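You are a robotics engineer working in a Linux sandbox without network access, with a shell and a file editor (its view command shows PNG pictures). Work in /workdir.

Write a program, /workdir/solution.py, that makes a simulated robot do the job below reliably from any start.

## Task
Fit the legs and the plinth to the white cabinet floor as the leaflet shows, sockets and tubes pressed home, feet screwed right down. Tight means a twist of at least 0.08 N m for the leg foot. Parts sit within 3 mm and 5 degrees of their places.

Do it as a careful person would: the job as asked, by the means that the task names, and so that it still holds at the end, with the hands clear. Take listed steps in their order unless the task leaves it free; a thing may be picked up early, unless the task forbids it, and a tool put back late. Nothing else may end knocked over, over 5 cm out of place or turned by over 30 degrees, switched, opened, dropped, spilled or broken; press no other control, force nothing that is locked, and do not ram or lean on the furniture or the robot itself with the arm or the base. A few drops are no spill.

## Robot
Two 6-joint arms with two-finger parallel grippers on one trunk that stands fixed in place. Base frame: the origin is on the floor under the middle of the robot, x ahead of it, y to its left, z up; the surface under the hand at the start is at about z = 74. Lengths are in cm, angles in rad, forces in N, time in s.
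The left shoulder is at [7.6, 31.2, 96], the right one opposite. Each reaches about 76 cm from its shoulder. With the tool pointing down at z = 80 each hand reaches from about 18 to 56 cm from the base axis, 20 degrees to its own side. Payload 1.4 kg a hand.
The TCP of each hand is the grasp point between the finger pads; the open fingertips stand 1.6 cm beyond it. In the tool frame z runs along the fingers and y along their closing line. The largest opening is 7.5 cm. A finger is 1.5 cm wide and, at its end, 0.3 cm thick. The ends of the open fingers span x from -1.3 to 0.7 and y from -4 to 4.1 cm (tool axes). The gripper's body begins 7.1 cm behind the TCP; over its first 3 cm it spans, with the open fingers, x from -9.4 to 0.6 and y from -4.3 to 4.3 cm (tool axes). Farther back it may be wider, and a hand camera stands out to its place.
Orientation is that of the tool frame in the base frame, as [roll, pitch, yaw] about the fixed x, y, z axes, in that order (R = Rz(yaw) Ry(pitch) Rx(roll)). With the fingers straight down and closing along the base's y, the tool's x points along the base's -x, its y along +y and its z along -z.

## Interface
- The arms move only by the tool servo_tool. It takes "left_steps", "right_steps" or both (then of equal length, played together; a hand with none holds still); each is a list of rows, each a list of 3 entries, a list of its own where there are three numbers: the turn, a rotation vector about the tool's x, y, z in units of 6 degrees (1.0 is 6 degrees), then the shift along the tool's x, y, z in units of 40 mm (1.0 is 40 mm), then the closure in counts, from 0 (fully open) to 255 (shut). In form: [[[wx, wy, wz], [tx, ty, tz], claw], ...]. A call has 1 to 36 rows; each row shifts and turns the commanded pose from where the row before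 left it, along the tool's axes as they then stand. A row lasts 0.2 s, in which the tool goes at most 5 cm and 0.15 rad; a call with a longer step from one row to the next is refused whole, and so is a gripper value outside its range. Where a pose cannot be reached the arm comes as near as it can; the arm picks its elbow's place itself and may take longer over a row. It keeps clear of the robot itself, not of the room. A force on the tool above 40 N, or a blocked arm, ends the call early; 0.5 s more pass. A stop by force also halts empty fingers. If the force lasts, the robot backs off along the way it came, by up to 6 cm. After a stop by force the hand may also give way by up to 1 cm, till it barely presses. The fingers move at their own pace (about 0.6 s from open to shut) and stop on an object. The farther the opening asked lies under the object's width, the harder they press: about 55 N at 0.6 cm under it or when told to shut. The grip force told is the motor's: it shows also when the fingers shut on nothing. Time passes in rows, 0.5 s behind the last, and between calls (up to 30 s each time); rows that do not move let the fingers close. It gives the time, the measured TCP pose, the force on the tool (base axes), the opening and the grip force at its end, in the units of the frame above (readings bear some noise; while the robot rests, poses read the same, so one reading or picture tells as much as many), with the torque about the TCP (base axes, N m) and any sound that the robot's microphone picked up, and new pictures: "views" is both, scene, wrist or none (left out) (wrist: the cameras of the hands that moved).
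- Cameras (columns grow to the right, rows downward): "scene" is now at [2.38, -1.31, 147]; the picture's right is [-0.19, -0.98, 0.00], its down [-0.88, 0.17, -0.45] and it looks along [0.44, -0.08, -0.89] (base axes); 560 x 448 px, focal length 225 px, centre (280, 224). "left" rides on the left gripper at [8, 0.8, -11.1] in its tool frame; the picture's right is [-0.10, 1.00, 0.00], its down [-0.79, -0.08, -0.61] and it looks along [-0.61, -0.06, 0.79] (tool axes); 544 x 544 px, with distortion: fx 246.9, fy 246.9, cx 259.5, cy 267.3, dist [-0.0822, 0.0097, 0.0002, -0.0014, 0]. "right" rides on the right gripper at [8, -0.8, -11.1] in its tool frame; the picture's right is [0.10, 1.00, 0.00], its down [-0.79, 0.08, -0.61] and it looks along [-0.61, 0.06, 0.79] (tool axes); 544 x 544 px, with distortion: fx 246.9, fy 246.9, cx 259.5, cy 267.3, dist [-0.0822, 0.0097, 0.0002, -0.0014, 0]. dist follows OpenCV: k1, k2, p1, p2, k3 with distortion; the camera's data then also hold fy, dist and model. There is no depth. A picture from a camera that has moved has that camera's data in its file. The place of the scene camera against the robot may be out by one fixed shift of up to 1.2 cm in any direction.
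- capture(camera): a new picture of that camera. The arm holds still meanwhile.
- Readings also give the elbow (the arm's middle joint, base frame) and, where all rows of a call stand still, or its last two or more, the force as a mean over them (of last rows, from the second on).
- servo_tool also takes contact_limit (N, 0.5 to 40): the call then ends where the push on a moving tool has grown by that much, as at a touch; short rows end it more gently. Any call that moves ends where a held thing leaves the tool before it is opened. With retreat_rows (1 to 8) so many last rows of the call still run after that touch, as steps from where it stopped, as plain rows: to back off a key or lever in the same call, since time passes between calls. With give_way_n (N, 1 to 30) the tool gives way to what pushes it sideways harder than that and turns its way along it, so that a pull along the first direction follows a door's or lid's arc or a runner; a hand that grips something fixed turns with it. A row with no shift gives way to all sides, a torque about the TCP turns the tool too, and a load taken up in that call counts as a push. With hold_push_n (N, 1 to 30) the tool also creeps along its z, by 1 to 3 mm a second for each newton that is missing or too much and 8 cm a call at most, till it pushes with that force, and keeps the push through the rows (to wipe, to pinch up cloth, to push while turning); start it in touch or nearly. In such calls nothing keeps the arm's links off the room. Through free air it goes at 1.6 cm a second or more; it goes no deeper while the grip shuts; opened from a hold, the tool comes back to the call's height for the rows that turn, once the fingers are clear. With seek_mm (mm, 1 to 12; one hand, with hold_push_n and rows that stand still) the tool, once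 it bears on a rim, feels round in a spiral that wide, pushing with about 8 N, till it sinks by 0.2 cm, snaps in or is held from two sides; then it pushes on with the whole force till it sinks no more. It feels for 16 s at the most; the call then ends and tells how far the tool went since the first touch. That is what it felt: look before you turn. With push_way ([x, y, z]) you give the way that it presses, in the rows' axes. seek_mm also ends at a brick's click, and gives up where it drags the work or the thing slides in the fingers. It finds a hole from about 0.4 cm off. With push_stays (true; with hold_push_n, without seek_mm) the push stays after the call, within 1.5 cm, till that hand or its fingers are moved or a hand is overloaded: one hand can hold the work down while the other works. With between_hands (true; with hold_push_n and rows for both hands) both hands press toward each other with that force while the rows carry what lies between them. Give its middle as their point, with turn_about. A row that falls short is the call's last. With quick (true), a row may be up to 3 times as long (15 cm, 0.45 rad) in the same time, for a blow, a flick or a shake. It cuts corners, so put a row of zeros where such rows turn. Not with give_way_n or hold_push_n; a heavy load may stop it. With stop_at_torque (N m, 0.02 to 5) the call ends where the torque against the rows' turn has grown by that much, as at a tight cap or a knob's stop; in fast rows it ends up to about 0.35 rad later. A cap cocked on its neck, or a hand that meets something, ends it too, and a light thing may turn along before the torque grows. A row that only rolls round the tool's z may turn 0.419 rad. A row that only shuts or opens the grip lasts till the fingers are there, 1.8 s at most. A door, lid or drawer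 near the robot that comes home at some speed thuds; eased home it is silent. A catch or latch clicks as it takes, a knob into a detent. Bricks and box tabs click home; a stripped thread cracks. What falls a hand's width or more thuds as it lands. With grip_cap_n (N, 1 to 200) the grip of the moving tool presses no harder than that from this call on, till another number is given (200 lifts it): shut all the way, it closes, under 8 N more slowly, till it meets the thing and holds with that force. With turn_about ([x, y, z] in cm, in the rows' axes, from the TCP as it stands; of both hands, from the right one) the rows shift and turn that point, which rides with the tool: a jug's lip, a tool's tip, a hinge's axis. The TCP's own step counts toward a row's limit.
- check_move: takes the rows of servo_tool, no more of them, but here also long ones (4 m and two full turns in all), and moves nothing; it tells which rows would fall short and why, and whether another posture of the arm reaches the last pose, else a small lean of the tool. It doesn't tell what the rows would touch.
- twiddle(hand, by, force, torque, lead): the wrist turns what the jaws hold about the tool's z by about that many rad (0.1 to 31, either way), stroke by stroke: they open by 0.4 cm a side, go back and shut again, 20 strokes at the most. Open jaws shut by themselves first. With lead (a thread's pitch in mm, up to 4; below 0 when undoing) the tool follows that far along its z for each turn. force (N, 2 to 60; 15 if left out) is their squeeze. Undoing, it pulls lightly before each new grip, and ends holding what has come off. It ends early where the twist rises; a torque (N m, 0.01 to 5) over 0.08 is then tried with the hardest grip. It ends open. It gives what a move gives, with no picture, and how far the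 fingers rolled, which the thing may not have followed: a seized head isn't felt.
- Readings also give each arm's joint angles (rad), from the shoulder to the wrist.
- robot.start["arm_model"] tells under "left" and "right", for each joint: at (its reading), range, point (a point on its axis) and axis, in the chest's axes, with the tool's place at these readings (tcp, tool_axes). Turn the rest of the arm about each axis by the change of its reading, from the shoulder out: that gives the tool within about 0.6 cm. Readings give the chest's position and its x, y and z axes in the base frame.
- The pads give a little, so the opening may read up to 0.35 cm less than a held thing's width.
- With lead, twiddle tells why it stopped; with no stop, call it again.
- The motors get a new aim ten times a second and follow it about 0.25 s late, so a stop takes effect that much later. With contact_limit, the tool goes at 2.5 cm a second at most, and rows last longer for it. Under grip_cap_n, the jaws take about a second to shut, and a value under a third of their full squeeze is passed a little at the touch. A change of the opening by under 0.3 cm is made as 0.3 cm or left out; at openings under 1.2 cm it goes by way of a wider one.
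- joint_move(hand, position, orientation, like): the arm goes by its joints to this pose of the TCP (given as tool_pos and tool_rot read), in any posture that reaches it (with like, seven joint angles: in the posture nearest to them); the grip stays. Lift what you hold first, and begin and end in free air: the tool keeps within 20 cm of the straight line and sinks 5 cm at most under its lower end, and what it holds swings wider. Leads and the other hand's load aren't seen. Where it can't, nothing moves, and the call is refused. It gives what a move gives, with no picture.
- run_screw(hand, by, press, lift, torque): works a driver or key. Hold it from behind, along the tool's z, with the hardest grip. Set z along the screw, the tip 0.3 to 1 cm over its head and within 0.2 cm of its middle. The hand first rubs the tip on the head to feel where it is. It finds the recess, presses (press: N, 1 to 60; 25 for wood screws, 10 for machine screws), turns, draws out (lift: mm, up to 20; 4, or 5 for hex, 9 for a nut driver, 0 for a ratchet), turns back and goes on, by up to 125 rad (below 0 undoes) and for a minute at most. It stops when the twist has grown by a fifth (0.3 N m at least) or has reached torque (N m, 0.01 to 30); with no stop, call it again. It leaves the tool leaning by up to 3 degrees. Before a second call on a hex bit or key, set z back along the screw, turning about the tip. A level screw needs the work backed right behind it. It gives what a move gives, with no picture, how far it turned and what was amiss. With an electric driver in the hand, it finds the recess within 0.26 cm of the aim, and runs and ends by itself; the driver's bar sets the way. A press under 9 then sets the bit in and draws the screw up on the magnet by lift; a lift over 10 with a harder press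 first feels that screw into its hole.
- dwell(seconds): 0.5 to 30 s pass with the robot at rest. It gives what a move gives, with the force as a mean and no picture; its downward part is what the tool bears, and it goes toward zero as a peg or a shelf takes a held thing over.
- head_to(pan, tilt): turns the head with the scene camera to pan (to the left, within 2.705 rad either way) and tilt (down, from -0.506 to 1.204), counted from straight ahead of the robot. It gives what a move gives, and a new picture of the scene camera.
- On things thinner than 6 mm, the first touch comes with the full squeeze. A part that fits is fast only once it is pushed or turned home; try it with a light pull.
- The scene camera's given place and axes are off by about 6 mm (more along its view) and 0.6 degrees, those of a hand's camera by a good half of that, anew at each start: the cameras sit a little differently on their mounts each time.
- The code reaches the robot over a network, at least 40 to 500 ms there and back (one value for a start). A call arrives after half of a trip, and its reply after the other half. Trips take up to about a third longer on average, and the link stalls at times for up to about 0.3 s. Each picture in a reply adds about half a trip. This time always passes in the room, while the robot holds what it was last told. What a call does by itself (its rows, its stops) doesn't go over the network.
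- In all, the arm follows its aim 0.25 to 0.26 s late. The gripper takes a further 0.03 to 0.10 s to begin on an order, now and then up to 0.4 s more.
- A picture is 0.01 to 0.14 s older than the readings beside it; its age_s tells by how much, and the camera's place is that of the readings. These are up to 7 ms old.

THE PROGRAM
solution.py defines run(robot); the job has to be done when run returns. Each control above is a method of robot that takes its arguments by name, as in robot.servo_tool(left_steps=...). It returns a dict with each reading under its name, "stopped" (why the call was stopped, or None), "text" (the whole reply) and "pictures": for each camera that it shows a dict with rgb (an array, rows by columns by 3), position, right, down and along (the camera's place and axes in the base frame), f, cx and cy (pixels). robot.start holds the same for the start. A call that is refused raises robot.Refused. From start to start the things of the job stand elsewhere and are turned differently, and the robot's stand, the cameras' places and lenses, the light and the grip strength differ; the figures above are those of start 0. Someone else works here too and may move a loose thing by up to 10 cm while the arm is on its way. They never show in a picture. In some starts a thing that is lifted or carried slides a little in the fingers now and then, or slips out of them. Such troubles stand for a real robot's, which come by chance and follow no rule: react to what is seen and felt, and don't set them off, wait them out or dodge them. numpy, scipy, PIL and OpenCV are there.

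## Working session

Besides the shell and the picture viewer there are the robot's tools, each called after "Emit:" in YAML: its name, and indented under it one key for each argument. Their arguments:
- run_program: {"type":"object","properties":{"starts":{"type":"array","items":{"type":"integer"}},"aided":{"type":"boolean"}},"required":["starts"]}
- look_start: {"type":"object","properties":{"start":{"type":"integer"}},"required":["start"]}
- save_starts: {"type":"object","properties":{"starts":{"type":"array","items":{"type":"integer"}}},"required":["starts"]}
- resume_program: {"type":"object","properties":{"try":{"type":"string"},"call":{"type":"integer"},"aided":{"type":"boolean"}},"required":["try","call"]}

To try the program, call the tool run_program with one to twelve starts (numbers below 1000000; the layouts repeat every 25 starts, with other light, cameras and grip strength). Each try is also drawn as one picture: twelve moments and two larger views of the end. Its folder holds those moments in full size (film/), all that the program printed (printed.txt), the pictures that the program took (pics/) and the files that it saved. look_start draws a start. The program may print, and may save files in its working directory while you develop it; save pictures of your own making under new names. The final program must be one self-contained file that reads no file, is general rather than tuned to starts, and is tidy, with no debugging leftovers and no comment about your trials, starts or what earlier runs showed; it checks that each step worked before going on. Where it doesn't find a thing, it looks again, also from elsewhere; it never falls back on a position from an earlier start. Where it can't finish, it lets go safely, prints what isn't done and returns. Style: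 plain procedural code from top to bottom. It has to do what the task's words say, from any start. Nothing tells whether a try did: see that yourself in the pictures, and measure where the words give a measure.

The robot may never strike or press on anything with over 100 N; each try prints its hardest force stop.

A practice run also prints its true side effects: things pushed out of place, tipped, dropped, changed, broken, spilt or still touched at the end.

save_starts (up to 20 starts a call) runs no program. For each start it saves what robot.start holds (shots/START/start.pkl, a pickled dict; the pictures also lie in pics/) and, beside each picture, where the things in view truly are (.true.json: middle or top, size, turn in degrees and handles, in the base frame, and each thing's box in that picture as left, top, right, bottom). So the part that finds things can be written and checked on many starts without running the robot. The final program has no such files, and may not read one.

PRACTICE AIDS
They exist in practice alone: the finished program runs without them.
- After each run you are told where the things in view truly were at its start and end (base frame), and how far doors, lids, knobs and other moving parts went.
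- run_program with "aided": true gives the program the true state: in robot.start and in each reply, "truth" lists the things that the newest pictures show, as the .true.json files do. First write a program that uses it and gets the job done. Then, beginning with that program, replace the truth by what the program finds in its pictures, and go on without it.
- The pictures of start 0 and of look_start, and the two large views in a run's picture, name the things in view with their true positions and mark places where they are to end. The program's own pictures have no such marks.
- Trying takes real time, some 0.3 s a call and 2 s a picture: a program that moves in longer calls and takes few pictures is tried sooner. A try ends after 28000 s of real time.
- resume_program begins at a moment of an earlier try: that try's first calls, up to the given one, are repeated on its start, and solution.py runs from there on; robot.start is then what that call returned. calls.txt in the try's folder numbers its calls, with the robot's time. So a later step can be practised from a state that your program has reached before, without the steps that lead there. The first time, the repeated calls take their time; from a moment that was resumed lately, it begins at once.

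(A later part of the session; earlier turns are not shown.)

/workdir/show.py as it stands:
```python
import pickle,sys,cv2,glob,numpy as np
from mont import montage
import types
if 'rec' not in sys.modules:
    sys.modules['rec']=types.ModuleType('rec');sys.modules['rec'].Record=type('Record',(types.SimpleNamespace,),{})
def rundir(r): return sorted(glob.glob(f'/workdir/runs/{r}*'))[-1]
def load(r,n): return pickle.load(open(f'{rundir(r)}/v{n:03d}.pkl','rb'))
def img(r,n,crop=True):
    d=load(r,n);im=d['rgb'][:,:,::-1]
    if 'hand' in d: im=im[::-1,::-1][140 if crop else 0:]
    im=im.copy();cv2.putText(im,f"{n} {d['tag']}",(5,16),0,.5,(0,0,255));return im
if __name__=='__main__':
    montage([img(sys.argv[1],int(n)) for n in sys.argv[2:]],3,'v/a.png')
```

```bash
cd /workdir; cat src/g_find.py
```

```text
# ---------------------------------------------------------------- finding things
# Pictures are laid out on one map at the height of the cabinet floor. A thing is where its
# silhouettes from all these points of view cover its colour best.

CELL = 0.2
MAP = plane_grid(np.arange(-40, 48, CELL), np.arange(-80, 80, CELL), FLOOR_TOP).astype(np.float32)


def cells(view, points):
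    """Column and row of the map in which points appear."""
    eye = spot(view.pose)
    flat = eye + (points - eye) * (eye[2] - FLOOR_TOP) / np.maximum(eye[2] - points[..., 2:], 1.0)
    return ((flat - MAP[0, 0])[..., 1::-1] / CELL).astype(np.float32)


def silhouette(view, shape, pose, corner=(0, 0), size=MAP.shape[1::-1]):
    mask = np.zeros(size[::-1], np.uint8)
    for prism in shape:
        outer = cv2.convexHull(cells(view, apply(pose, rims(prism))).reshape(-1, 2))
        cv2.fillConvexPoly(mask, np.int32((outer - corner) * 16), 1, shift=4)
        if prism[7]:
            area, gap = cv2.intersectConvexConvex(*cells(view, apply(pose, rims(prism, bore=True))))
            if area > 1:
                cv2.fillConvexPoly(mask, np.int32((gap - corner) * 16), 0, shift=4)
    return mask


def widened(mask, by):
    cross = np.ones((2 * int(abs(by) / CELL) + 1,) * 2, np.uint8)
    return (cv2.dilate if by > 0 else cv2.erode)(mask.astype(np.uint8), cross) > 0


def chart(view):
    """Lay a picture out on the map: how light, warm and red each cell is, and its weight.

    Grey is what lies between the picture's darkest shades and the cabinet floor's white.
    """
    pixels = project(view, MAP)
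    colours = sample(view.smooth, pixels)
    light = colours.mean(2) + 1
    steep = unit(spot(view.pose) - MAP)[..., 2]
    view.weight = np.float32((sample(view.free, pixels) > 0.99) * np.clip(1.6 * steep - 0.6, 0, 1))
    view.board = silhouette(view, FLOOR.shape, np.eye(4))
    board = widened(view.board, -2) & (view.weight > 0.2)
    camera = view.arm.name if view.arm else "scene"
    if board.sum() * CELL ** 2 > 60:
        job.whites[camera] = np.percentile(colours[board], 70, axis=0)
    white = job.whites.get(camera, np.full(3, 180.0))
    shades = view.smooth[::4, ::4].reshape(-1, 3)
    black = np.median(shades[shades.sum(1).argsort()[len(shades) // 20:len(shades) // 7]], 0)
    grey = black + np.multiply.outer(light - black.mean(), (white - black) / (white - black).mean())
    tint = np.float32((colours - grey) / light[..., None])
    view.light = np.float32(light / white.mean())
    view.warm, view.red = tint[..., 0] - tint[..., 2], tint[..., 0] - tint[..., 1]
    return view


def agreed(views, signs):
    """The mean, over the views that see a cell, of their signs for and against."""
    return sum(signs) / (sum(view.weight * (sign != 0) for view, sign in zip(views, signs)) + 0.2)


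def edge_maps(view, row, column, half=80):
    """How surely an edge runs through each cell near one, for each of eight directions."""
    fine = (np.arange(-2 * half, 2 * half) - 0.5) * CELL / 2
    colours = sample(view.smooth, project(view, MAP[row, column] + plane_grid(fine, fine, 0)))
    pixel = norm(MAP[row, column] - spot(view.pose)) / view.lens[0, 0] / (CELL / 2)
    colours = cv2.GaussianBlur(colours, (0, 0), 0.8)
    maps = np.zeros((8, len(MAP) + 2 * half, len(MAP[0]) + 2 * half), np.float32)
    down, right = np.gradient(colours, axis=(0, 1))
    across = np.arctan2(2 * np.sum(down * right, 2), np.sum(right ** 2 - down ** 2, 2)) / 2
    change = (right * np.cos(across)[..., None] + down * np.sin(across)[..., None]) * max(pixel, 1)
    size, strength = norm(change, axis=2), contrast(change, colours)
    grid, step = np.indices(size.shape)[::-1].transpose(1, 2, 0), np.dstack([np.cos(across), np.sin(across)])
    strength *= (size >= sample(size, grid + step)) & (size >= sample(size, grid - step))
    for k in range(8):
        aligned = cv2.dilate(np.float32(strength * np.sin(across - k * np.pi / 8) ** 10), np.ones((3, 3)))
        maps[k, row:row + 2 * half, column:column + 2 * half] = cv2.resize(
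            cv2.GaussianBlur(aligned, (0, 0), 1.0), None, fx=0.5, fy=0.5, interpolation=cv2.INTER_AREA)
    return maps[:, half:-half, half:-half]


def best_match(views, signs, kind, poses, reach, edges=()):
    """Shift each pose by up to reach; give the one whose silhouettes and edges fit best."""
    best, steps = Record(merit=-np.inf), int(reach / CELL)
    limits, window = (steps, np.array(MAP.shape[1::-1]) - steps - 1), (2 * steps + 1,) * 2
    for pose in poses:
        filled, traced = np.zeros((2, *window), np.float32)
        area = 0
        for view, sign in zip(views, signs):
            extent = cells(view, apply(pose, kind.edges[::3, :3]))
            low, high = np.clip([extent.min(0) - 2, extent.max(0) + 3], *limits).astype(int)
            patch = sign[low[1] - steps:high[1] + steps, low[0] - steps:high[0] + steps]
            if (high > low).all() and patch.any():
                mask = silhouette(view, kind.shape, pose, low, high - low) * np.float32(CELL ** 2)
                filled += cv2.matchTemplate(patch, mask, cv2.TM_CCORR)
                area += np.sum(mask * abs(patch[steps:-steps, steps:-steps]))
        for view, (maps, weight) in zip(views, edges):
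            lines = outline(kind, spot(inv(pose), spot(view.pose)))
            at = cells(view, apply(pose, lines[:, :3]))
            way = cells(view, apply(pose, lines[:, :3] + kind.gap * lines[:, 3:])) - at
            column, row = np.clip(np.rint(at), *limits).astype(int).T
            lengths = np.minimum(norm(way, axis=1) * CELL, kind.gap) * weight[row, column]
            ways = np.rint(np.arctan2(way[:, 1], way[:, 0]) * 8 / np.pi).astype(int) % 8
            found = sliding_window_view(maps, window, (1, 2))[ways, row - steps, column - steps]
            traced += np.tensordot(lengths, found, 1) - 0.25 * lengths.sum()
        _, merit, _, (column, row) = cv2.minMaxLoc(filled + 4 * traced)
        if merit > best.merit:
            best = Record(kind=kind, merit=merit, edges=4 * traced[row, column], area=area,
                          pose=shift(np.array([row - steps, column - steps, 0]) * CELL) @ pose)
    return best


def spun(kind, pose, degrees):
    """A pose turned about the upright through the thing's middle."""
    centre = shift(spot(pose, kind.middle))
    return centre @ turn(Z, np.asarray(degrees) * DEG) @ inv(centre) @ pose


def find_large(views, kind, colour, yaws):
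    """The pose of a large upright thing whose colour stands out, or None."""
    signs = [np.clip(colour(view), -1, 1) * view.weight * job.table_top for view in views]
    count, _, stats, middles = cv2.connectedComponentsWithStats(np.uint8(widened(agreed(views, signs) > 0.3, -0.4)))
    if count < 2:
        return None
    column, row = middles[1 + stats[1:, 4].argmax()].astype(int)
    useful = np.argsort([-np.maximum(sign, 0).sum() for sign in signs])[:5]
    views, signs = [views[k] for k in useful], [signs[k] for k in useful]
    pose = shift((MAP[row, column] - kind.middle) * [1, 1, 0])
    for turns, reach in [(yaws, 12), (range(-12, 13, 4), 5), (range(-3, 4), 1)]:
        best = best_match(views, signs, kind, spun(kind, pose, turns), reach)
        pose = best.pose
    return pose if best.merit > 0.3 * best.area else None


def find_table(view):
    """The table ends at the first long straight edge before and beside the cabinet floor."""
    eye = spot(view.pose)
    looks = cv2.GaussianBlur(np.dstack([np.log(view.light), 2 * view.warm]), (0, 0), 2)
    xs, ys = MAP[:, 0, 0], MAP[0, :, 1]
    across, along = looks[:, abs(ys) < 56], looks[abs(xs - 14) < 34].swapaxes(0, 1)
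    ends = []
    for axis, side, line, strip in [(0, -1, xs, across), (1, -1, ys, along), (1, 1, ys, along)]:
        line = side * (eye[axis] + (line - eye[axis]) * eye[2] / (eye[2] - FLOOR_TOP))
        change = np.percentile(norm(np.gradient(strip, axis=0), axis=2), 30 - 15 * axis, axis=1)
        change *= line > FLOOR_HALF[axis] + 3
        ends.append(side * line[change >= 0.5 * change.max()].min())
    return make_kind("table", [box((ends[0], xs[-1]), ends[1:], (-3, 0))], gap=4)


def find_bench(views):
    """Find the table and what stays on it; the first view is the scene camera's."""
    table = find_table(views[0])
    job.bench = [make_thing(kind, np.eye(4)) for kind in (table, FLOOR, STOPS)] + [make_thing(TRUNK, job.base)]
    job.table_top = distance(table.shape, MAP * [1, 1, 0]) <= 0
    behind = np.float32(MAP[..., 0] > FLOOR_HALF[0] + 2)
    for kind, colour, yaws in [
            (BLOCK, lambda view: (view.red - 0.33 * view.warm - 0.045) / 0.02, range(0, 90, 15)),
            (LEAFLET, lambda view: np.minimum(0.13 - view.warm, view.light - 0.5) / 0.07 * behind, (-15, 0, 15))]:
        pose = find_large(views, kind, colour, yaws)
        if pose is not None:
            job.bench.append(make_thing(kind, pose))


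def find_plinth(views):
    """The green board is found by its colour, and its front by the dark slots."""
    pose = find_large(views, PLINTH, lambda view: (-0.04 - view.red) / 0.04, range(0, 180, 15))
    if pose is None:
        return None
    slots = np.array([[-0.7, y + dy, z] for y in (-10.5, 10.5) for dy in (-1, 0, 1) for z in (3.7, 4.5)])
    poses, darkness = [pose, pose @ shift(1.6 * X) @ turn(Z, np.pi)], [0, 0]
    for view in views:
        side = int(spot(inv(pose), spot(view.pose))[0] > 0.8)
        facing = -unit(spot(inv(poses[side]), spot(view.pose)))[0]
        darkness[side] += facing * darker(view, apply(poses[side], slots), apply(poses[side], slots + [0.7, 0, 3.5]))
    return poses[np.argmax(darkness)]


def part_signs(view, ignore=()):
    """For each cell: above zero where a small part shows, below where none does."""
    board = widened(view.board, 0.5)
    around = [cv2.morphologyEx(view.light * mask, cv2.MORPH_CLOSE, np.ones((45, 45))) for mask in (board, ~board)]
    dark = np.log(np.where(board, *around) / view.light)
    sign = np.clip((0.075 + 0.2 * dark - view.warm) / 0.07, -1, 1)
    sign[board] = np.minimum(sign, np.clip((dark - 0.2) / 0.12, -1, 1))[board]
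    known = np.zeros(sign.shape, bool)
    for thing in job.bench[3:] + job.things:
        mask = silhouette(view, thing.kind.shape, thing.pose)
        if thing.kind is BLOCK:
            sign[(mask > 0) & (sign < 0)] *= 0.3
        elif thing not in ignore:
            known |= widened(mask, 0.3 + 0.02 * thing.kind.size)
    view.unexplained = np.sqrt(view.weight) * ~known
    beyond = silhouette(view, job.bench[0].kind.shape, np.eye(4)) == 0
    return np.float32(np.where(known | beyond, np.minimum(sign, 0), sign) * view.weight)


def levels_near(place):
    """The heights at which a part near this place may rest."""
    levels = set()
    for point in place * [1, 1, 0] + 0.5 * Z + 1.5 * np.array([X, -X, Y, -Y]):
        under = [item.kind for item in job.bench if item.kind in (FLOOR, BLOCK)
                 and (abs(spot(inv(item.pose), point)) < abs(item.kind.edges[:, :3]).max(0)).all()]
        levels |= {0} if not under else {FLOOR_TOP} if under[0] is FLOOR else {3.0, 0.8}
    return levels


def mouth_sign(view, pose):
    """Above zero if a tube's mouth is at the end where this pose has it: the closed end is evenly lit."""
    eye = spot(inv(pose), spot(view.pose))
    end = TUBE.height * Z * (eye[2] > TUBE.middle[2])
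    facing = unit(eye - end)[2] * (not 0 < eye[2] < TUBE.height)
    pixel = norm(eye - end) / view.lens[0, 0] / max(abs(facing), 0.01)
    grid = plane_grid(*[np.linspace(-1.4, 1.4, 29)] * 2, 0)
    face, radii = apply(pose, end + grid), norm(grid, axis=2)
    inner, rim = radii < 1.25 - 2 * pixel, abs(radii - 1.33) < 0.05
    if pixel > 0.25 or not in_sight(view, face[inner] + 0.5 * np.sign(facing) * pose[:3, 2]).all():
        return 0.0
    light = np.log(1 + sample(cv2.GaussianBlur(view.rgb.mean(2), (0, 0), 1.0), project(view, face)))
    low, high = np.percentile(light[inner], [8, 92])
    uneven = max(high, np.percentile(light[rim], 25) - 0.08) - low
    view.uneven = (uneven, facing, 100 * pixel)  #D
    return np.sign(facing) * np.clip((uneven - 0.07 - 0.25 * pixel) / 0.06, -1, 2) * min(0.12 / pixel, 1.2) ** 2


def judge_mouth(thing, views):
    """Weigh which end of a tube is open; turn its pose end for end, and tell so, if need be."""
    for view in views:
        pose, share = fit(view, TUBE, thing.pose, spread([0.15, 0.15, 0], [0, 0, 2]), [thing])
        thing.mouth += mouth_sign(view, pose) * (share > 0.45)
        if share > 0.45 and hasattr(view, 'uneven'): mouth_note(view, pose)  #D
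    wrong = thing.mouth < 0
    if wrong:
        thing.pose, thing.mouth = thing.pose @ END_FOR_END, -thing.mouth
    return wrong


def guess_part(views, signs, row, column):
    """The small parts that may explain a spot on the map, the likeliest first."""
    place = MAP[row, column]
    worth = [abs(sign[row - 20:row + 20, column - 20:column + 20]).sum() / norm(spot(view.pose) - place)
             for view, sign in zip(views, signs)]
    useful = np.argsort(worth)[::-1][:4]
    views, signs = [views[k] for k in useful], [np.minimum(signs[k], 0.4 * signs[k]) for k in useful]
    edges = [(edge_maps(view, row, column), view.unexplained) for view in views]
    guesses = []
    for usual in (True, False):
        for level, kind in product(levels_near(place), SMALL_PARTS):
            for lie in kind.lies[:kind.rests] if usual else kind.lies[kind.rests:]:
                if level != 0.8 or (kind is FOOT and lie == (0, 0)):
                    guess = best_match(views, signs, kind, shift([*place[:2], level]) @ resting(kind, lie, 24), 3.6, edges)
                    guess = best_match(views, signs, kind, spun(kind, guess.pose, range(-12, 13, 4)), 0.6, edges)
                    depth = -gaps_to(job.bench + job.things, apply(guess.pose, kind.edges[None, :, :3]), 0).min()
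                    guess.merit -= 8 * (not usual) + 30 * max(depth - 0.4, 0)
                    guesses.append(guess)
        guesses.sort(key=lambda guess: -guess.merit)
        if guesses[0].edges > 12 * len(views) and guesses[0].merit > 1.4 * guesses[1].merit:
            break
    return guesses


def find_parts(views, region, strict=False):
    """Add the small parts that these views show in a region of the map; give the doubtful places."""
    signs = [part_signs(view) for view in views]
    untried = np.float32(widened(job.table_top, 1) & region)
    doubtful = []
    for _ in range(30):
        likely = cv2.GaussianBlur(np.maximum(agreed(views, signs), 0), (0, 0), 1.2 / CELL) * untried
        _, peak, _, (column, row) = cv2.minMaxLoc(likely)
        if peak < 0.2:
            break
        cv2.circle(untried, (column, row), int(3.5 / CELL), 0, -1)
        best, *others = guess_part(views, signs, row, column)
        rival = next((other.merit for other in others if not best.kind is other.kind is TUBE), 0)
        lead = min(best.merit, best.edges + 8) - 0.5 * best.area
        missing = best.kind.count > sum(thing.kind is best.kind for thing in job.things)
        found = (lead > 25 and best.merit > rival + 15) or (lead > 9 and missing and not strict)
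        guess_note(found, peak, best, others, strict)  #D
        if found:
            job.things.append(make_thing(best.kind, best.pose))
            for view, sign in zip(views, signs):
                mask = widened(silhouette(view, best.kind.shape, best.pose), 0.5)
                sign[mask & (sign > 0)], view.unexplained[mask] = -0.01, 0
        elif lead > 0:
            doubtful.append(spot(best.pose, best.kind.middle))
        if all(kind.count == sum(thing.kind is kind for thing in job.things) for kind in SMALL_PARTS):
            return []
    return doubtful
```

```bash
cd /workdir; cat mock.py exp/dev.py ed.py build.py; cat off.py
```

```text
import build,pickle,json,time,sys,glob,builtins,traceback
exec(build.source(['exp/dev.py'],True))
V='-v' in sys.argv
out=[]
def print(*a):
    s=' '.join(map(str,a))
    if V: builtins.print(s)
    elif s.startswith('take'): w=s.split(); out.append(w[2][0].upper()+w[-7][0]+w[-5]+'/'+w[-1])
    elif 'hover slant' in s: out[-1]+='>'+s.split()[2]
    elif 'stroke' in s or 'fork' in s or 'drag' in s: out.append('('+' '.join(w[:3] for w in s.split()[1:] if w not in('slant','span','cost'))+')')
    elif 'SETBACK' in s or 'HIT' in s or s.startswith('Not'): out.append('\n   '+s)
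DAMPING=DAMPING*0
def motor_command(arm,q,way,effort): return q-arm.errors[:6]
def true_angles(arm,errors): return arm.motor+errors[:6]
def play(moves,picture=False):
    for arm,c in moves.items():
        c=np.array(c); assert np.isfinite(c).all()
        c=np.clip(c,LOWEST,HIGHEST); DEV.clock+=(.2*len(command_rows(arm,c))+.75)/len(moves)
        arm.opening=arm.load.kind.width-.1 if arm.load else 7.5*(1-arm.claw/255)
        if arm.claw<255 or arm.load:
            th=job.things+job.bench; g=arm_gaps(arm,c+arm.errors[:6],arm.opening,th,bool(arm.load)).min(1)
            g0=arm_gaps(arm,c+arm.errors[:6],arm.opening,th).min(1)
            by=[f.name for f in traceback.extract_stack()[-6:-1]]
            if g0.min()<-.15 and not {'bear','clamp','press'}&set(by) or g.min()<-.15 and 'travel' in by: print('HIT',th[g.argmin()].kind.name,g.min().round(1),by)
        arm.command=arm.motor=c[-1]; arm.q=true_angles(arm,arm.errors)
        if 'press' in [f.name for f in traceback.extract_stack()] and (not arm.load or '-t' not in sys.argv): job.heard+='snap'
def holds(arm): return True
def hand_view(arm): return None
def close_look(arm,thing): return True
def look_in_hand(arm): pass
def judge_mouth(*a): return False
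def survey(*a): pass
def scene_view(): pass
def fit(view,kind,pose,spread,ignore=()):
    if kind is FOOT: pose=pose.copy();pose[2,3]=max(pose[2,3]-.15,FOOT.home)
    return pose,.8
def plinth_note(*a): pass
def setup(s):
    th={}
    for f in glob.glob(f'shots/{s%25}/pics/*.true.json'):
        for t in json.load(open(f))['things']: th[(t['name'],tuple(t['centre']))]=t
    pl=[t for t in th.values() if t['name']=='plinth board'][0];F=np.array([pl['centre'][0]+.5,pl['centre'][1]+41.6,74])
    vars(job).update(robot=SimpleNamespace(start=pickle.load(open(f'shots/{s%25}/start.pkl','rb')),Refused=KeyError),heard='',squeeze=200,base=shift(-F));job.arms=[make_arm('left',1),make_arm('right',-1)]
    rng=np.random.default_rng(s)
    for a in job.arms:
        a.shoulder=shift(-F)@a.root; a.errors[:12]+=rng.normal(size=12)*ERROR_SPREAD[:12]*np.r_[np.ones(6),.3,.3,.3,.5,.5,.5]
        a.q=rest_posture(a);a.motor=a.command=a.q-a.errors[:6]
    job.things=[true_thing(t,F) for t in th.values() if t['name'] in KINDS];job.bench=true_bench(F);DEV.clock=0
    return F
if __name__=='__main__':
    for s in [int(a) for a in sys.argv[1:] if a[0]!='-'] or range(25):
        F=setup(s);out.clear();t0=time.time();n=[len(loose(k)) for k in SMALL_PARTS]
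        try: work()
        except Exception: out.append('\n'+traceback.format_exc()[-700:])
        builtins.print(s,F[:2],n if n!=[4,4,2,4] else '',' '.join(out),'%.0fs/%.0f'%(time.time()-t0,DEV.clock),flush=True)

# ======== dev harness
import pickle, time, os, sys, types
sys.modules['rec'] = types.ModuleType('rec'); sys.modules['rec'].Record = Record; Record.__module__ = 'rec'
np.set_printoptions(precision=2, suppress=True, linewidth=200)
DEV = SimpleNamespace(all={}, stats=[], n=0, tag='', truth=[], F=None, clock=0, calls=0, pics=False)
class Spy:
    def __init__(s, r):
        s.r = r; s.start = r.start; s.Refused = r.Refused; s.note(r.start)
    def note(s, out):
        if 'clock' in out: DEV.clock = out['clock']
        if out.get('truth') is not None:
            DEV.truth = out['truth']
            for t in DEV.truth: DEV.all[t['name'], tuple(t['centre'])] = t
            for t in DEV.truth:
                if DEV.F is None and t['name'] == 'plinth board': DEV.F = np.array([t['centre'][0] + .5, t['centre'][1] + 41.6, 74])
    def __getattr__(s, k):
        f = getattr(s.r, k)
        def g(**kw):
            DEV.calls += 1
            out = f(**kw); s.note(out)
            for key in out:
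                if 'sound' in key or 'heard' in key: out[key] in ('snap',None) or print(f'      {key}: {out[key]}')
            return out
        return g
def truth(name):
    return [(np.array(t['centre']) - DEV.F, t['yaw'], t['tilt']) for t in DEV.truth if name in t['name']]
def near_truth(name, p):
    L = truth(name)
    return min(L, key=lambda t: norm(t[0] - p)) if L else None
def dump(view):
    d = dict(rgb=view.rgb.astype(np.uint8), pose=view.pose, lens=view.lens, dist=view.dist, tag=DEV.tag, truth=DEV.truth, F=DEV.F, call=DEV.calls)
    if view.arm: d.update(hand=view.arm.name, tool=view.tool, opening=view.arm.opening, holes=view.holes)
    d['job'] = {k: v for k, v in vars(job).items() if k != 'robot'}
    keep = [a.reply for a in job.arms]
    for a in job.arms: a.reply = {k: v for k, v in a.reply.items() if k != 'pictures'}
    for a in job.arms:
        if hasattr(a, 'sample_view'): a.sample_view.free = a.sample_view.free.astype(np.uint8)
    pickle.dump(d, open(f'v{DEV.n:03d}.pkl', 'wb')); view.n = DEV.n; DEV.n += 1
    for a, r in zip(job.arms, keep): a.reply = r
_hand_view = hand_view
def hand_view(arm):
    v = _hand_view(arm); dump(v); return v
import builtins
_log = []
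def print(*a):
    if not _log: _log.append(open('log.txt', 'w'))
    builtins.print(f'{DEV.calls:4d} {DEV.clock:4.0f}', *a, file=_log[0], flush=True)
def restore(robot, run, n):
    import glob
    d = pickle.load(open(sorted(glob.glob(f'/workdir/runs/{run}*'))[-1] + f'/v{n:03d}.pkl', 'rb'))
    DEV.F = d['F']; DEV.calls = d['call']; DEV.n = n + 1
    vars(job).update(d['job']); job.robot = Spy(robot)
    return rekind()
def rekind():
    kinds = {k.name: k for k in globals().values() if isinstance(k, SimpleNamespace) and hasattr(k, 'edges')}
    for t in job.things + job.bench + [a.load for a in job.arms if a.load]: t.kind = kinds.get(t.kind.name, t.kind)
    return job.arms
KINDS = {k.name: k for k in (SOCKET, TUBE, CLIP, FOOT, PLINTH)}
def true_thing(t, F):
    k = KINDS[t['name']]; c = np.array(t['centre']) - F; yaw = t['yaw']; tilt = t['tilt']
    if k is TUBE and tilt > 45: yaw += 180
    if k is CLIP: yaw += 90
    if k is PLINTH: yaw += 90
    return make_thing(k, shift(c) @ turn(Z, yaw * DEG) @ turn(Y, (tilt if tilt > 8 else 0) * DEG) @ shift(-k.middle))
def true_bench(F):
    return [make_thing(k, np.eye(4)) for k in (make_kind('table',[box((-22,48),(-65,65),(-3,0))],gap=4), FLOOR, STOPS)] + [make_thing(TRUNK, shift(-F)),make_thing(BLOCK,shift([-8,-28.5,0])),make_thing(RACK,shift([-.5,-41.15,0])@turn(Z,-90*DEG))]
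def true_goals(kind, leg):
    if kind is PLINTH: return shift([8.6, 0, kind.home])[None]
    return shift(LEGS[leg] + kind.home * Z) @ turn(Z, np.arange(kind.symmetry) * 2 * np.pi / kind.symmetry)
def mmdeg(d): return '[%s | %s]' % (' '.join('%.1f' % x for x in d[:3] * 10), ' '.join('%.1f' % x for x in d[3:] / DEG))
def versus(kind, P):
    c = spot(P, kind.middle); t = near_truth(kind.name, c) if DEV.F is not None else None
    return '' if t is None else '<%s y%.0f t%.0f/%.0f>' % (' '.join('%.1f' % x for x in (c - t[0]) * 10), t[1], t[2], lean(P) / DEG)
def guess_note(found, peak, best, others, strict):
    c = spot(best.pose, best.kind.middle)
    if not DEV.all: return
    t = min(DEV.all.values(), key=lambda t: norm(t['centre'] - DEV.F - c)); d = c - t['centre'] + DEV.F
    good = t['name'] == best.kind.name and norm(d) < 1 and (abs(lean(best.pose) / DEG - t['tilt']) < 20 or best.kind is TUBE)
    DEV.stats.append((good, best.kind.name, best.merit, best.edges, best.area, others[0].merit))
    if good != found and (found or not strict): print('   guess BAD', found, c.round(), t['name'], t['tilt'], d.round(1), 'pk%.2f' % peak, ' | '.join('%s%.0f %.0f/%.0f e%.0f' % (g.kind.name.split()[1], lean(g.pose) / DEG, g.merit, g.area, g.edges) for g in [best] + others[:2]))
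def true_mouth(P):
    c = spot(P, TUBE.middle); L = [t for t in DEV.all.values() if t['name'] == 'leg tube']
    if not L: return 0
    t = min(L, key=lambda t: norm(t['centre'] - DEV.F - c))
    return np.sign(true_thing(t, DEV.F).pose[:3, 2] @ P[:3, 2])
def mouth_note(view, pose):
    u, f, d = view.uneven; del view.uneven
    open('mouth.txt', 'a').write('%d %.3f %.2f %.0f %d %.0f %.0f\n' % (true_mouth(pose) * np.sign(f), u, abs(f), d, getattr(view, 'n', -1), *spot(pose, TUBE.middle)[:2]))
def survey_note():
    print('SURVEY v%d' % (DEV.n - 1), [len(loose(k)) for k in SMALL_PARTS + [PLINTH]], 'mouth', np.array([t.mouth * (true_mouth(t.pose) or 1) for t in loose(TUBE)]), [(b.kind.name[:3], *spot(b.pose)[:2].round().tolist()) for b in job.bench[4:]], job.bench[0].kind.low[:2])
_tr = []
def trace(arm, rows):
    if not _tr: _tr.append(open('trace.pk', 'wb'))
    r = arm.reply
    pickle.dump(dict(call=DEV.calls, t=DEV.clock, hand=arm.name, commands=np.array([q for _, q in rows]), claw=arm.claw, motor=arm.motor, q=arm.q, effort=arm.effort, lag=arm.lag, tool=tool_pose(arm), opening=arm.opening, text=r['text'], force=r[arm.name + '_force'], moment=r[arm.name + '_moment'], grip=r[arm.name + '_grip_force'], truth=r.get('truth'), by=[f.name for f in __import__('traceback').extract_stack()[-7:-2]]), _tr[0]); _tr[0].flush()
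def plinth_note(plinth, pose, misses):
    s = ''
    if DEV.pics:
        play({a: [a.command] for a in job.arms}, True)
        for a in job.arms:
            v = make_view(a.reply['pictures'][a.name], camera_pose(a, a.errors)); v.arm, v.tool, v.holes = a, tool_pose(a), 0; dump(v)
        s = versus(PLINTH, pose) + f' v{DEV.n - 1}'
    print('    bear', spot(pose), (misses * 10).round(1).tolist(), [a.opening for a in job.arms], [a.reply[a.name + '_force'] for a in job.arms], s)
def sub(f,a,b,n=1):
    f=path(f);s=open(f).read(); assert s.count(a)>=1,(f,a); open(f,'w').write(s.replace(a,b) if n==0 else s.replace(a,b,n))
def between(f,a,b,new):
    f=path(f);s=open(f).read(); i=s.index(a); j=s.index(b,i) if b else len(s); open(f,'w').write(s[:i]+new+s[j:])
def path(f):
    import glob
    return glob.glob(f'/workdir/src/{f}_*.py')[0] if len(f)==1 else f
import sys,glob,re
def source(extra=(),debug=False):
    s=''.join(open(f).read() for f in sorted(glob.glob('/workdir/src/*.py')))
    if not debug: s=re.sub(r'(?m)^.*#D\n','',s)
    return s+''.join(open(f).read() for f in extra)
if __name__=='__main__':
    extra=(['exp/dev.py']+[a for a in sys.argv[1:] if a!='dev']) if len(sys.argv)>1 else []
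    s=source(extra,bool(extra)); compile(s,'solution.py','exec'); open('solution.py','w').write(s); print(s.count('\n'),'lines')
import build,pickle,json,time,sys,glob
from show import load,rundir,img,montage
import builtins
exec(build.source(['exp/dev.py'],True));print=builtins.print
job.bench=[];np.set_printoptions(precision=2,suppress=True,linewidth=200)
def getview(r,n,state=True):
    d=load(r,n);K=d['lens'];v=make_view(dict(rgb=d['rgb'],f=K[0,0],cx=K[0,2],cy=K[1,2],dist=d['dist']),d['pose']);v.d=d;v.n=n
    if state:
        vars(job).update(d['job']);DEV.F=d['F'];DEV.truth=d['truth'];rekind()
        for t in DEV.truth: DEV.all[t['name'], tuple(t['centre'])] = t
    if 'hand' in d: v.arm=[a for a in d['job']['arms'] if a.name==d['hand']][0];v.tool=d['tool'];v.holes=d['holes'];'mask_hand' in globals() and mask_hand(v)
    return v
def zoom(v,c,half=3.5,N=400,gamma=.7):
    o=spot(v.pose);z=unit(np.array(c,float)-o);x=unit(np.cross(z,Z+1e-3*X));y=np.cross(z,x)
    w=SimpleNamespace(pose=frame(x,y,z,o),dist=np.zeros(5));f=N/2/half*norm(c-o);w.lens=np.array([[f,0,N/2],[0,f,N/2],[0,0,1]])
    g=(np.arange(N)-N/2)/f;P=o+10*(z+g[None,:,None]*x+g[:,None,None]*y)
    im=cv2.remap(v.rgb,project(v,P).astype(np.float32),None,cv2.INTER_CUBIC);lo,hi=np.percentile(im,[.5,99.9])
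    w.im=np.ascontiguousarray((np.clip((im-lo*.9)/(hi-lo*.9),0,1)**gamma*255).astype(np.uint8)[:,:,::-1]);return w
def dots(w,P,col=(0,0,255)):
    for u in project(w,np.array(P,float).reshape(-1,3)): cv2.circle(w.im,tuple((np.clip(u,-1e4,1e4)*16).astype(int).tolist()),12,col,-1,cv2.LINE_AA,4)
def ortho(v,z,x0,x1,y0,y1,ppc,grid=5):
    xs=np.arange(x1,x0,-1/ppc);ys=np.arange(y1,y0,-1/ppc)
    im=sample(v.rgb,project(v,plane_grid(xs,ys,z)));im=np.ascontiguousarray(((im/255).clip(0,1)**.75*255).astype(np.uint8)[:,:,::-1])
    for x in np.arange(np.ceil(x0/grid)*grid,x1,grid):
        cv2.putText(im,'%g'%x,(0,int((x1-x)*ppc)+4),0,.35,(255,0,0))
        for y in np.arange(np.ceil(y0/grid)*grid,y1,grid): cv2.circle(im,(int(round((y1-y)*ppc)),int(round((x1-x)*ppc))),1,(0,0,255),-1)
    for y in np.arange(np.ceil(y0/grid)*grid,y1,grid): cv2.putText(im,'%g'%y,(int((y1-y)*ppc)-10,10),0,.35,(255,0,0))
    return im

def draw(w,kind,T,col=(0,0,255)): dots(w,apply(T,outline(kind,spot(inv(T),spot(w.pose)))[:,:3]),col)

def gettrace(r):
    f=open(rundir(r)+'/trace.pk','rb');L=[]
    while True:
        try: L.append(SimpleNamespace(**pickle.load(f)))
        except EOFError: return L
```

```bash
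cd /workdir; cp -r src src_bak6; cut -c1-420 v/mock.txt | head -120
```

```text
0 [ 49.5 -14. ]  Sr0/7>0 Sr30/9>30 Sr40/11>40 Sl0/6>0 Tl30/13 Tr0/4>0 Tl40/12>50 Tl0/13 
   HIT leg tube -0.2 ['bring', 'take', 'land', 'follow', 'send'] Tr40/8>50 Tl40/20 Tr50/8>40 Cr30/7>30 Cr50/12>50 Fr10/4>10 (rig 10 170) Fr30/5>30 (rig 35 120) Fr0/4>0 (rig 0 190) Fr50/8>50 (rig 5 190) Br0/4>0 (rig 30 45 3.4) (lef 30 45 3.4) 18s/1533
1 [44.5  1. ]  Sl30/10>30 Sl0/6>0 Sl0/7>0 Sl0/6>0 Tl40/10>50 Tl30/9>60 Tl50/8>40 Tl50/8>40 Cr30/13 
   HIT leg tube -1.1 ['bring', 'put_down', 'land', 'follow', 'send'] 
   HIT leg tube -0.4 ['set_part', 'bring', 'put_down', 'land', 'send'] 
   HIT leg tube -0.4 ['bring', 'put_down', 'let_go', 'set_fingers', 'send'] 
   HIT leg tube -0.4 ['bring', 'put_down', 'let_go', 'follow', 'send'] Cr10/5>10 
   SETBACK there is no plinth clip that can be taken [[26.0, -24.0, 76.0, 0]] Fr0/4>0 (rig 10 190) Fl10/5 
   HIT robot's trunk -1.5 ['bring', 'take', 'travel', 'follow', 'send'] 
   HIT robot's trunk -1.5 ['bring', 'take', 'land', 'follow', 'send'] 
   HIT robot's trunk -1.5 ['set_part', 'bring', 'take', 'follow', 'send'] 
   HIT robot's trunk -1.7 ['set_part', 'bring', 'travel', 'follow', 'send']>10 (lef 10 180) Fr0/4>0 (rig 0 190) Fr18/9>40 (lef 0 190) Br0/4>0 (rig 30 45 3.4) (lef 30 45 3.4) 13s/1498
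2 [49.5 -4. ]  Sr30/10>30 Sl20/8>20 Sl30/9>30 Sl0/6>0 Tl0/13 Tr60/8>30 Tl50/8>40 Tl40/9>50 Tl20/14 Tr50/8>40 Cr30/7>30 
   SETBACK there is no plinth clip that can be taken [[69.0, -12.0, 76.0, 0]] Fr10/4>10 (rig 25 140) Fr40/6>40 (lef 40 130) Fr0/4>0 (rig 0 190) Fr10/4>10 (lef 5 190) Br0/4>0 (rig 30 45 3.4) (lef 30 45 3.4) 16s/1451
3 [ 44.5 -14. ]  Sr0/6>0 Sr20/8>20 Sr30/9>30 Sl0/6>0 Tl30/9>60 Tl50/8>40 Tl10/14 Tr50/8>40 Tl40/10>50 Cr0/5>0 Cr30/7>30 Fr0/4>0 (rig 5 190) Fr30/5>30 (rig 25 140) Fr0/4>0 (rig 0 190) 
   SETBACK there is no leg foot that can be taken [[27.0, -42.0, 76.0, 56]] Br0/4>0 (rig 30 45 3.4) (lef 30 45 3.4) 15s/1230
4 [44.5 -9. ] [4, 4, 2, 3] Sr0/7>0 Sl0/7>0 Sl30/9>30 Sl0/6>0 Tl50/8>50 Tl10/4>10 Tl30/5>30 Tl50/8>40 Cr0/5>0 Cr20/6>20 Fr0/4>0 (rig 5 190) Fr30/5>30 (lef 30 130) 
   SETBACK there is no leg foot that can be taken [[46.0, -36.0, 76.0, 58]] 
   SETBACK there is no leg foot that can be taken [[46.0, -36.0, 76.0, 58]] Br0/4>0 (rig 30 45 3.4) (lef 30 45 3.4) 11s/916
5 [44.5 -9. ]  Sr0/6>0 Sl0/7>0 Sl30/9>30 Sl0/6>0 Tl50/8>50 Tl40/8>50 Tl10/14 Tr50/8>40 Tl20/14 Tr50/8>40 Cr10/10>10 Cr10/13 Cl20/6>20 Fr0/4>0 (rig 5 190) Fr20/5>20 (lef 25 130) Fr30/6>30 (rig 0 190) 
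   SETBACK there is no leg foot that can be taken [[27.0, -41.0, 76.0, 58]] Br0/4>0 (rig 30 45 3.4) (lef 30 45 3.4) 19s/1305
6 [ 44.5 -14. ]  Sr0/6>0 Sr10/7>10 Sr10/8>10 Sl0/6>0 Tr50/8>40 Tl50/8>40 Tl0/13 
   HIT leg tube -0.2 ['bring', 'take', 'land', 'follow', 'send'] Tr50/8>40 Tl50/18 
   HIT leg tube -0.3 ['bring', 'put_down', 'land', 'follow', 'send'] Tr50/8>40 Cr0/5 
   HIT robot's trunk -0.3 ['bring', 'take', 'travel', 'follow', 'send'] 
   HIT robot's trunk -0.3 ['bring', 'take', 'land', 'follow', 'send']>0 Cr0/7>0 Fr0/4>0 (rig 0 190) Fr10/4>10 (rig 20 140) Fr10/4>10 (rig 0 190) 
   SETBACK there is no leg foot that can be taken [[38.0, -51.0, 76.0, 18]] Br0/4>0 (rig 30 45 3.4) (lef 30 45 3.4) 15s/1268
7 [ 54.5 -14. ]  Sr20/8>20 Sr40/10>40 Sr50/12>50 Sl0/7>0 Tl0/14 
   HIT leg tube -0.2 ['bring', 'take', 'land', 'follow', 'send'] Tr50/8>40 Tl30/16 Tl30/9>60 
   SETBACK there is no leg tube that can be taken [[74.0, 10.0, 76.0, 90], [81.0, 20.0, 76.0, 90]] 
   SETBACK there is no leg tube that can be taken [[74.0, 10.0, 76.0, 90], [81.0, 20.0, 76.0, 90]] 
   SETBACK there is no plinth clip that can be taken [[55.0, -69.0, 76.0, 0], [74.0, -50.0, 76.0, 0]] 
   SETBACK there is no plinth clip that can be taken [[55.0, -69.0, 76.0, 0], [74.0, -50.0, 76.0, 0]] Fr30/5>30 (rig 35 110) Fr40/6>40 (rig 45 80) Fr0/4>0 (rig 0 190) Fr10/4>10 (rig 15 150) Br10/4>10 (rig 30 60 4.1) (lef 30 55 3.9) 12s/1216
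8 [44.5 -4. ]  Sr0/7>0 Sl0/7>0 Sl20/8>20 Sl0/6>0 Tr50/8>40 Tl30/11>60 Tl40/11>50 
   HIT robot's trunk -0.3 ['set_part', 'set_tube', 'feel_in', 'land', 'send'] 
   HIT robot's trunk -0.3 ['set_part', 'set_tube', 'feel_in', 'push', 'send'] 
   HIT robot's trunk -0.3 ['fit_part', 'set_part', 'let_go', 'set_fingers', 'send'] 
   HIT robot's trunk -0.3 ['fit_part', 'set_part', 'let_go', 'follow', 'send'] Tl0/13 
   HIT leg tube -0.2 ['bring', 'take', 'land', 'follow', 'send'] Tl50/8>40 Cr30/13 
   HIT leg tube -0.9 ['set_part', 'bring', 'travel', 'follow', 'send'] 
   HIT leg tube -1.4 ['bring', 'put_down', 'land', 'follow', 'send'] 
   HIT leg tube -1.6 ['set_part', 'bring', 'put_down', 'land', 'send'] 
   HIT leg tube -1.6 ['bring', 'put_down', 'let_go', 'set_fingers', 'send'] 
   HIT leg tube -1.6 ['bring', 'put_down', 'let_go', 'follow', 'send'] Cr10/5 
   HIT leg tube -0.4 ['bring', 'take', 'travel', 'follow', 'send']>10 Cr30/14 
   HIT leg tube -2.6 ['bring', 'put_down', 'land', 'follow', 'send'] 
   HIT leg tube -2.7 ['set_part', 'bring', 'put_down', 'land', 'send'] 
   HIT leg tube -2.7 ['bring', 'put_down', 'let_go', 'set_fingers', 'send'] 
   HIT leg tube -2.7 ['bring', 'put_down', 'let_go', 'follow', 'send'] Cl10/6>10 Fr20/6>20 (rig 5 190) Fr30/6>30 (lef 20 140) Fr24/14 Fr38/5>20 (rig 0 190) 
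   SETBACK there is no leg foot that can be taken [[33.0, -42.0, 76.0, 58]] Br0/4>0 (rig 30 45 3.4) (lef 30 45 3.4) 19s/1354
9 [ 39.5 -14. ]  Sr0/6>0 Sr0/6>0 Sl30/9>30 Sl0/6>0 Tr30/6>30 Tl10/4>10 Tl30/9>60 Tl50/8>40 
   HIT robot's trunk -0.4 ['set_part', 'set_tube', 'feel_in', 'land', 'send'] 
   HIT robot's trunk -0.8 ['set_part', 'set_tube', 'feel_in', 'push', 'send'] 
   HIT robot's trunk -1.5 ['fit_part', 'set_part', 'let_go', 'set_fingers', 'send'] 
   HIT robot's trunk -1.5 ['fit_part', 'set_part', 'let_go', 'follow', 'send'] Cr10/7>10 Cr30/14 
   HIT leg tube -1.2 ['bring', 'put_down', 'land', 'follow', 'send'] 
   HIT leg tube -1.1 ['set_part', 'bring', 'put_down', 'land', 'send'] 
   HIT leg tube -1.1 ['bring', 'put_down', 'let_go', 'set_fingers', 'send'] 
   HIT leg tube -1.1 ['bring', 'put_down', 'let_go', 'follow', 'send'] Cr10/5>10 Fr20/7 
   HIT robot's trunk -0.5 ['bring', 'take', 'travel', 'follow', 'send'] 
   HIT robot's trunk -0.5 ['bring', 'take', 'land', 'follow', 'send']>20 (rig 0 190) Fr2/13>60 (rig 5 190) 
   SETBACK there is no leg foot that can be taken [[35.0, -46.0, 76.0, 0], [28.0, -46.0, 76.0, 0]] 
   SETBACK there is no leg foot that can be taken [[35.0, -46.0, 76.0, 0], [28.0, -46.0, 76.0, 0]] Br0/4>0 (rig 30 45 3.4) (lef 30 45 3.4) 12s/995
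10 [39.5  1. ]  Sl20/8>20 Sl0/6>0 Sl0/6>0 Sl0/7>0 Tl20/5>20 Tl40/10>50 Tl10/14 Tr50/8>40 Tl20/14 Tr50/8>40 Cr0/5>0 Cr0/10 Cl0/5>0 Fr0/4>0 (rig 5 190) Fr30/5>30 (lef 0 190) Fr30/5>30 (rig 0 190) Fr30/7>30 (lef 0 190) Br0/4>0 (rig 30 45 3.4) (lef 30 45 3.4) 19s/1611
11 [49.5 -4. ]  Sr30/10>30 Sl10/8>10 Sl30/9>30 Sl0/6>0 Tl20/15 Tr50/8>40 Tl50/9>40 Tl50/14>40 Tl40/16 Tr50/8>40 Cr10/12 Cr20/6>20 
   SETBACK there is no plinth clip that can be taken [[32.0, -29.0, 76.0, 0]] Fr10/4>10 (rig 25 140) Fl30/5>30 (lef 35 130) Fr2/11>60 (rig 0 190) 
   SETBACK there is no leg foot that can be taken [[45.0, -29.0, 76.0, 0]] Br0/4>0 (rig 30 45 3.4) (lef 30 45 3.4) 14s/1221
12 [ 39.5 -19. ] [4, 4, 2, 3] Sr0/6>0 Sr0/7>0 Sr30/9>30 Sl0/6>0 Tr50/8>40 Tl50/9>40 Tl0/13 Tl40/8>50 Tl10/14 Tl60/8>30 
   HIT robot's trunk -0.2 ['fit_part', 'set_part', 'let_go', 'set_fingers', 'send'] 
   HIT robot's trunk -0.2 ['fit_part', 'set_part', 'let_go', 'follow', 'send'] Cr0/5>0 Cr0/5>0 Fr0/4>0 (rig 0 190) Fr10/6 
   HIT robot's trunk -0.4 ['bring', 'take', 'travel', 'follow', 'send'] 
   HIT robot's trunk -0.4 ['bring', 'take', 'land', 'follow', 'send']>10 (rig 0 190) 
   SETBACK there is no leg foot that can be taken [[33.0, -38.0, 76.0, 58]] 
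   SETBACK there is no leg foot that can be taken [[33.0, -38.0, 76.0, 58]] Br0/4>0 (rig 30 45 3.4) (lef 30 45 3.4) 17s/1030
13 [ 39.5 -14. ]  Sr0/7>0 Sl0/7>0 Sr0/7>0 Sl0/6>0 Tr40/6>40 Tl50/8>40 Tl30/9>60 Tl0/13 
   HIT leg tube -0.2 ['bring', 'take', 'land', 'follow', 'send'] Tl40/8 
   HIT robot's trunk -3.1 ['set_part', 'bring', 'travel', 'follow', 'send']>50 
   HIT robot's trunk -3.7 ['set_tube', 'feel_in', 'land', 'follow', 'send'] 
   HIT robot's trunk -4.2 ['set_part', 'set_tube', 'feel_in', 'land', 'send'] 
   HIT robot's trunk -4.7 ['set_part', 'set_tube', 'feel_in', 'push', 'send'] 
   HIT robot's trunk -5.3 ['fit_part', 'set_part', 'let_go', 'set_fingers', 'send'] 
   HIT robot's trunk -5.3 ['fit_part', 'set_part', 'let_go', 'follow', 'send'] Cr10/5 
   HIT robot's trunk -2.6 ['take', 'travel', 'park', 'follow', 'send']>10 Cr0/5>0 Fr0/4>0 (rig 0 190) Fr18/6>40 (rig 5 190) Fr20/7 
   HIT robot's trunk -0.8 ['bring', 'take', 'travel', 'follow', 'send'] 
   HIT robot's trunk -0.8 ['bring', 'take', 'land', 'follow', 'send']>20 (rig 0 190) 
   SETBACK there is no leg foot that can be taken [[21.0, -35.0, 76.0, 58]] Br0/4>0 (rig 30 45 3.4) (lef 30 45 3.4) 19s/1285
14 [ 49.5 -14. ] [4, 4, 2, 3] Sr0/6>0 Sr30/9>30 Sr50/12>50 
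   HIT cabinet floor -0.4 ['set_part', 'set_socket', 'feel_in', 'land', 'send'] 
   HIT cabinet floor -0.4 ['set_part', 'set_socket', 'feel_in', 'push', 'send'] 
   HIT block -0.8 ['fit_part', 'set_part', 'let_go', 'set_fingers', 'send'] 
   HIT block -0.8 ['fit_part', 'set_part', 'let_go', 'follow', 'send'] Sl0/7>0 Tr60/9>60 Tl30/9>60 Tl20/14 Tr50/8>40 Tl30/16 Tl40/8>50 Cr20/13 Cr10/6>10 
   SETBACK there is no plinth clip that can be taken [[68.0, -16.0, 76.0, 0]] Fr10/4>10 (rig 20 150) Fr30/5>30 (rig 45 120) Fr40/6>40 (rig 0 190) 
   SETBACK there is no leg foot that can be taken [] Br0/4>0 (rig 30 45 3.4) (lef 30 45 3.4) 14s/1229
15 [44.5 -4. ]  Sr10/7>10 Sl0/7>0 Sl20/8>20 Sl0/6>0 Tl40/6>40 Tl30/11>60 
   HIT cabinet floor -0.4 ['fit_part', 'set_part', 'let_go', 'set_fingers', 'send'] 
   HIT cabinet floor -0.4 ['fit_part', 'set_part', 'let_go', 'follow', 'send'] Tl0/13 Tr50/8>40 Tl20/14 Tr50/8>40 Cr30/7>30 Cl50/11>50 Fr0/4>0 (rig 5 190) Fr30/5>30 (lef 25 140) Fr32/15 
   HIT plinth board -0.2 ['bring', 'take', 'land', 'follow', 'send'] Fr28/5>30 (rig 0 190) 
   SETBACK there is no leg foot that can be taken [[27.0, -30.0, 76.0, 58]] Br0/4>0 (rig 30 45 3.4) (lef 30 45 3.4) 19s/1303
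16 [ 54.5 -14. ]  Sr20/8>20 Sr40/11>40 Sr40/11>40 Sl0/7>0 Tl0/13 Tr60/8>30 Tl0/14 Tl30/9>60 Tl40/15 Tr60/8>30 
   SETBACK there is no leg tube that can be taken [[72.0, 21.0, 76.0, 90]] Cr40/14>40 
   SETBACK there is no plinth clip that can be taken [[77.0, -39.0, 76.0, 0]] Fr30/5>30 (rig 40 130) Fr40/7>40 (rig 45 90) Fr38/5>20 (rig 0 190) 
   SETBACK there is no leg foot that can be taken [[50.0, -39.0, 76.0, 0]] Br10/4>10 (rig 30 60 4.2) (lef 30 55 3.8) 13s/1118
17 [ 49.5 -14. ]  Sr0/8>0 Sr20/8>20 Sr30/9>30 Sl0/6>0 Tl60/12 Tr0/4>0 Tl40/9>50 Tl30/11>60 Tl20/15 Tl40/8>50 Cr10/6>10 
   SETBACK there is no plinth clip that can be taken [[69.0, -44.0, 76.0, 0]] Fr10/4>10 (rig 10 190) Fr30/5>30 (rig 35 120) Fr0/4>0 (rig 0 190) Fr18/9>40 (rig 5 190) Br0/4>0 (rig 30 45 3.4) (lef 30 45 3.4) 14s/1465
18 [49.5  1. ]  Sl40/11>40 Sl0/7>0 Sl0/8>0 Sl0/6>0 Tl0/13 Tr50/8>40 Tl50/8>40 Tl10/14 Tr50/8>40 Tl20/14 Tr50/8>40 Cr20/8>20 Cr40/13>40 Fr20/5>20 (rig 30 130) Fl20/5>20 (lef 30 140) Fr0/4>0 (rig 0 190) Fr40/7>40 (lef 0 190) Br5/4>5 (rig 30 45 3.4) (lef 30 45 3.4) 18s/1510
19 [ 54.5 -14. ]  Sr20/8>20 Sr40/10>40 Sl50/13>50 Sl0/7>0 Tl30/11 Tr40/7>40 Tl30/11>60 Tl50/17 Tr50/8>40 
   SETBACK there is no leg tube that can be taken [[80.0, 28.0, 76.0, 90]] Cr40/15>40 
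   SETBACK there is no plinth clip that can be taken [[80.0, -38.0, 76.0, 0]] Fr20/5>20 (rig 35 130) Fr40/6>40 (rig 45 90) Fr0/4>0 (rig 0 190) 
   SETBACK there is no leg foot that can be taken [[51.0, -33.0, 76.0, 58]] Br10/4 
   SETBACK there is no clear way for the arm [] 11s/1028
20 [49.5 -9. ]  Sr30/9>30 Sl30/9>30 Sl40/10>40 Sl0/6>0 Tl20/14 Tr60/8>30 Tl20/15 Tr50/9>40 Tl50/17 
   HIT leg tube -0.3 ['bring', 'put_down', 'land', 'follow', 'send'] Tr50/8>40 
   SETBACK there is no leg tube that can be taken [[68.0, 13.0, 76.0, 90]] Cr20/6>20 
   SETBACK there is no plinth clip that can be taken [[68.0, -26.0, 76.0, 0]] Fr10/4>10 (rig 20 140) Fr30/6>30 (lef 45 120) Fr40/6>40 (rig 0 190) Fr41/6>10 (rig 10 190) Br0/4>0 (rig 30 45 3.4) (lef 30 45 3.4) 15s/1445
21 [ 44.5 -14. ]  Sr0/6>0 Sr20/8>20 Sr30/10>30 Sl0/6>0 Tl0/13 
   HIT leg tube -0.2 ['bring', 'take', 'land', 'follow', 'send'] Tr50/8>40 Tl0/13 
   HIT leg tube -0.2 ['bring', 'take', 'land', 'follow', 'send'] Tr50/8>40 Tl10/14 Tr50/8>40 Tl40/16 Tr40/8>50 Cr0/5>0 Cr10/7>10 Fr0/4>0 (rig 5 190) Fr40/6>40 (rig 25 140) Fr30/9>30 (rig 0 190) 
   SETBACK there is no leg foot that can be taken [[41.0, -33.0, 76.0, 58]] Br0/4>0 (rig 30 45 3.4) (lef 30 45 3.4) 18s/1343
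22 [ 39.5 -14. ] [4, 4, 2, 3] Sr0/6>0 Sr0/7>0 Sl30/10>30 Sl0/7>0 Tr40/8>50 Tl50/8>40 Tl30/11>60 Tl30/15 Tr50/8>40 Cr0/5>0 Cr30/8>30 Fr20/5 
   HIT robot's trunk -0.9 ['bring', 'take', 'travel', 'follow', 'send'] 
```

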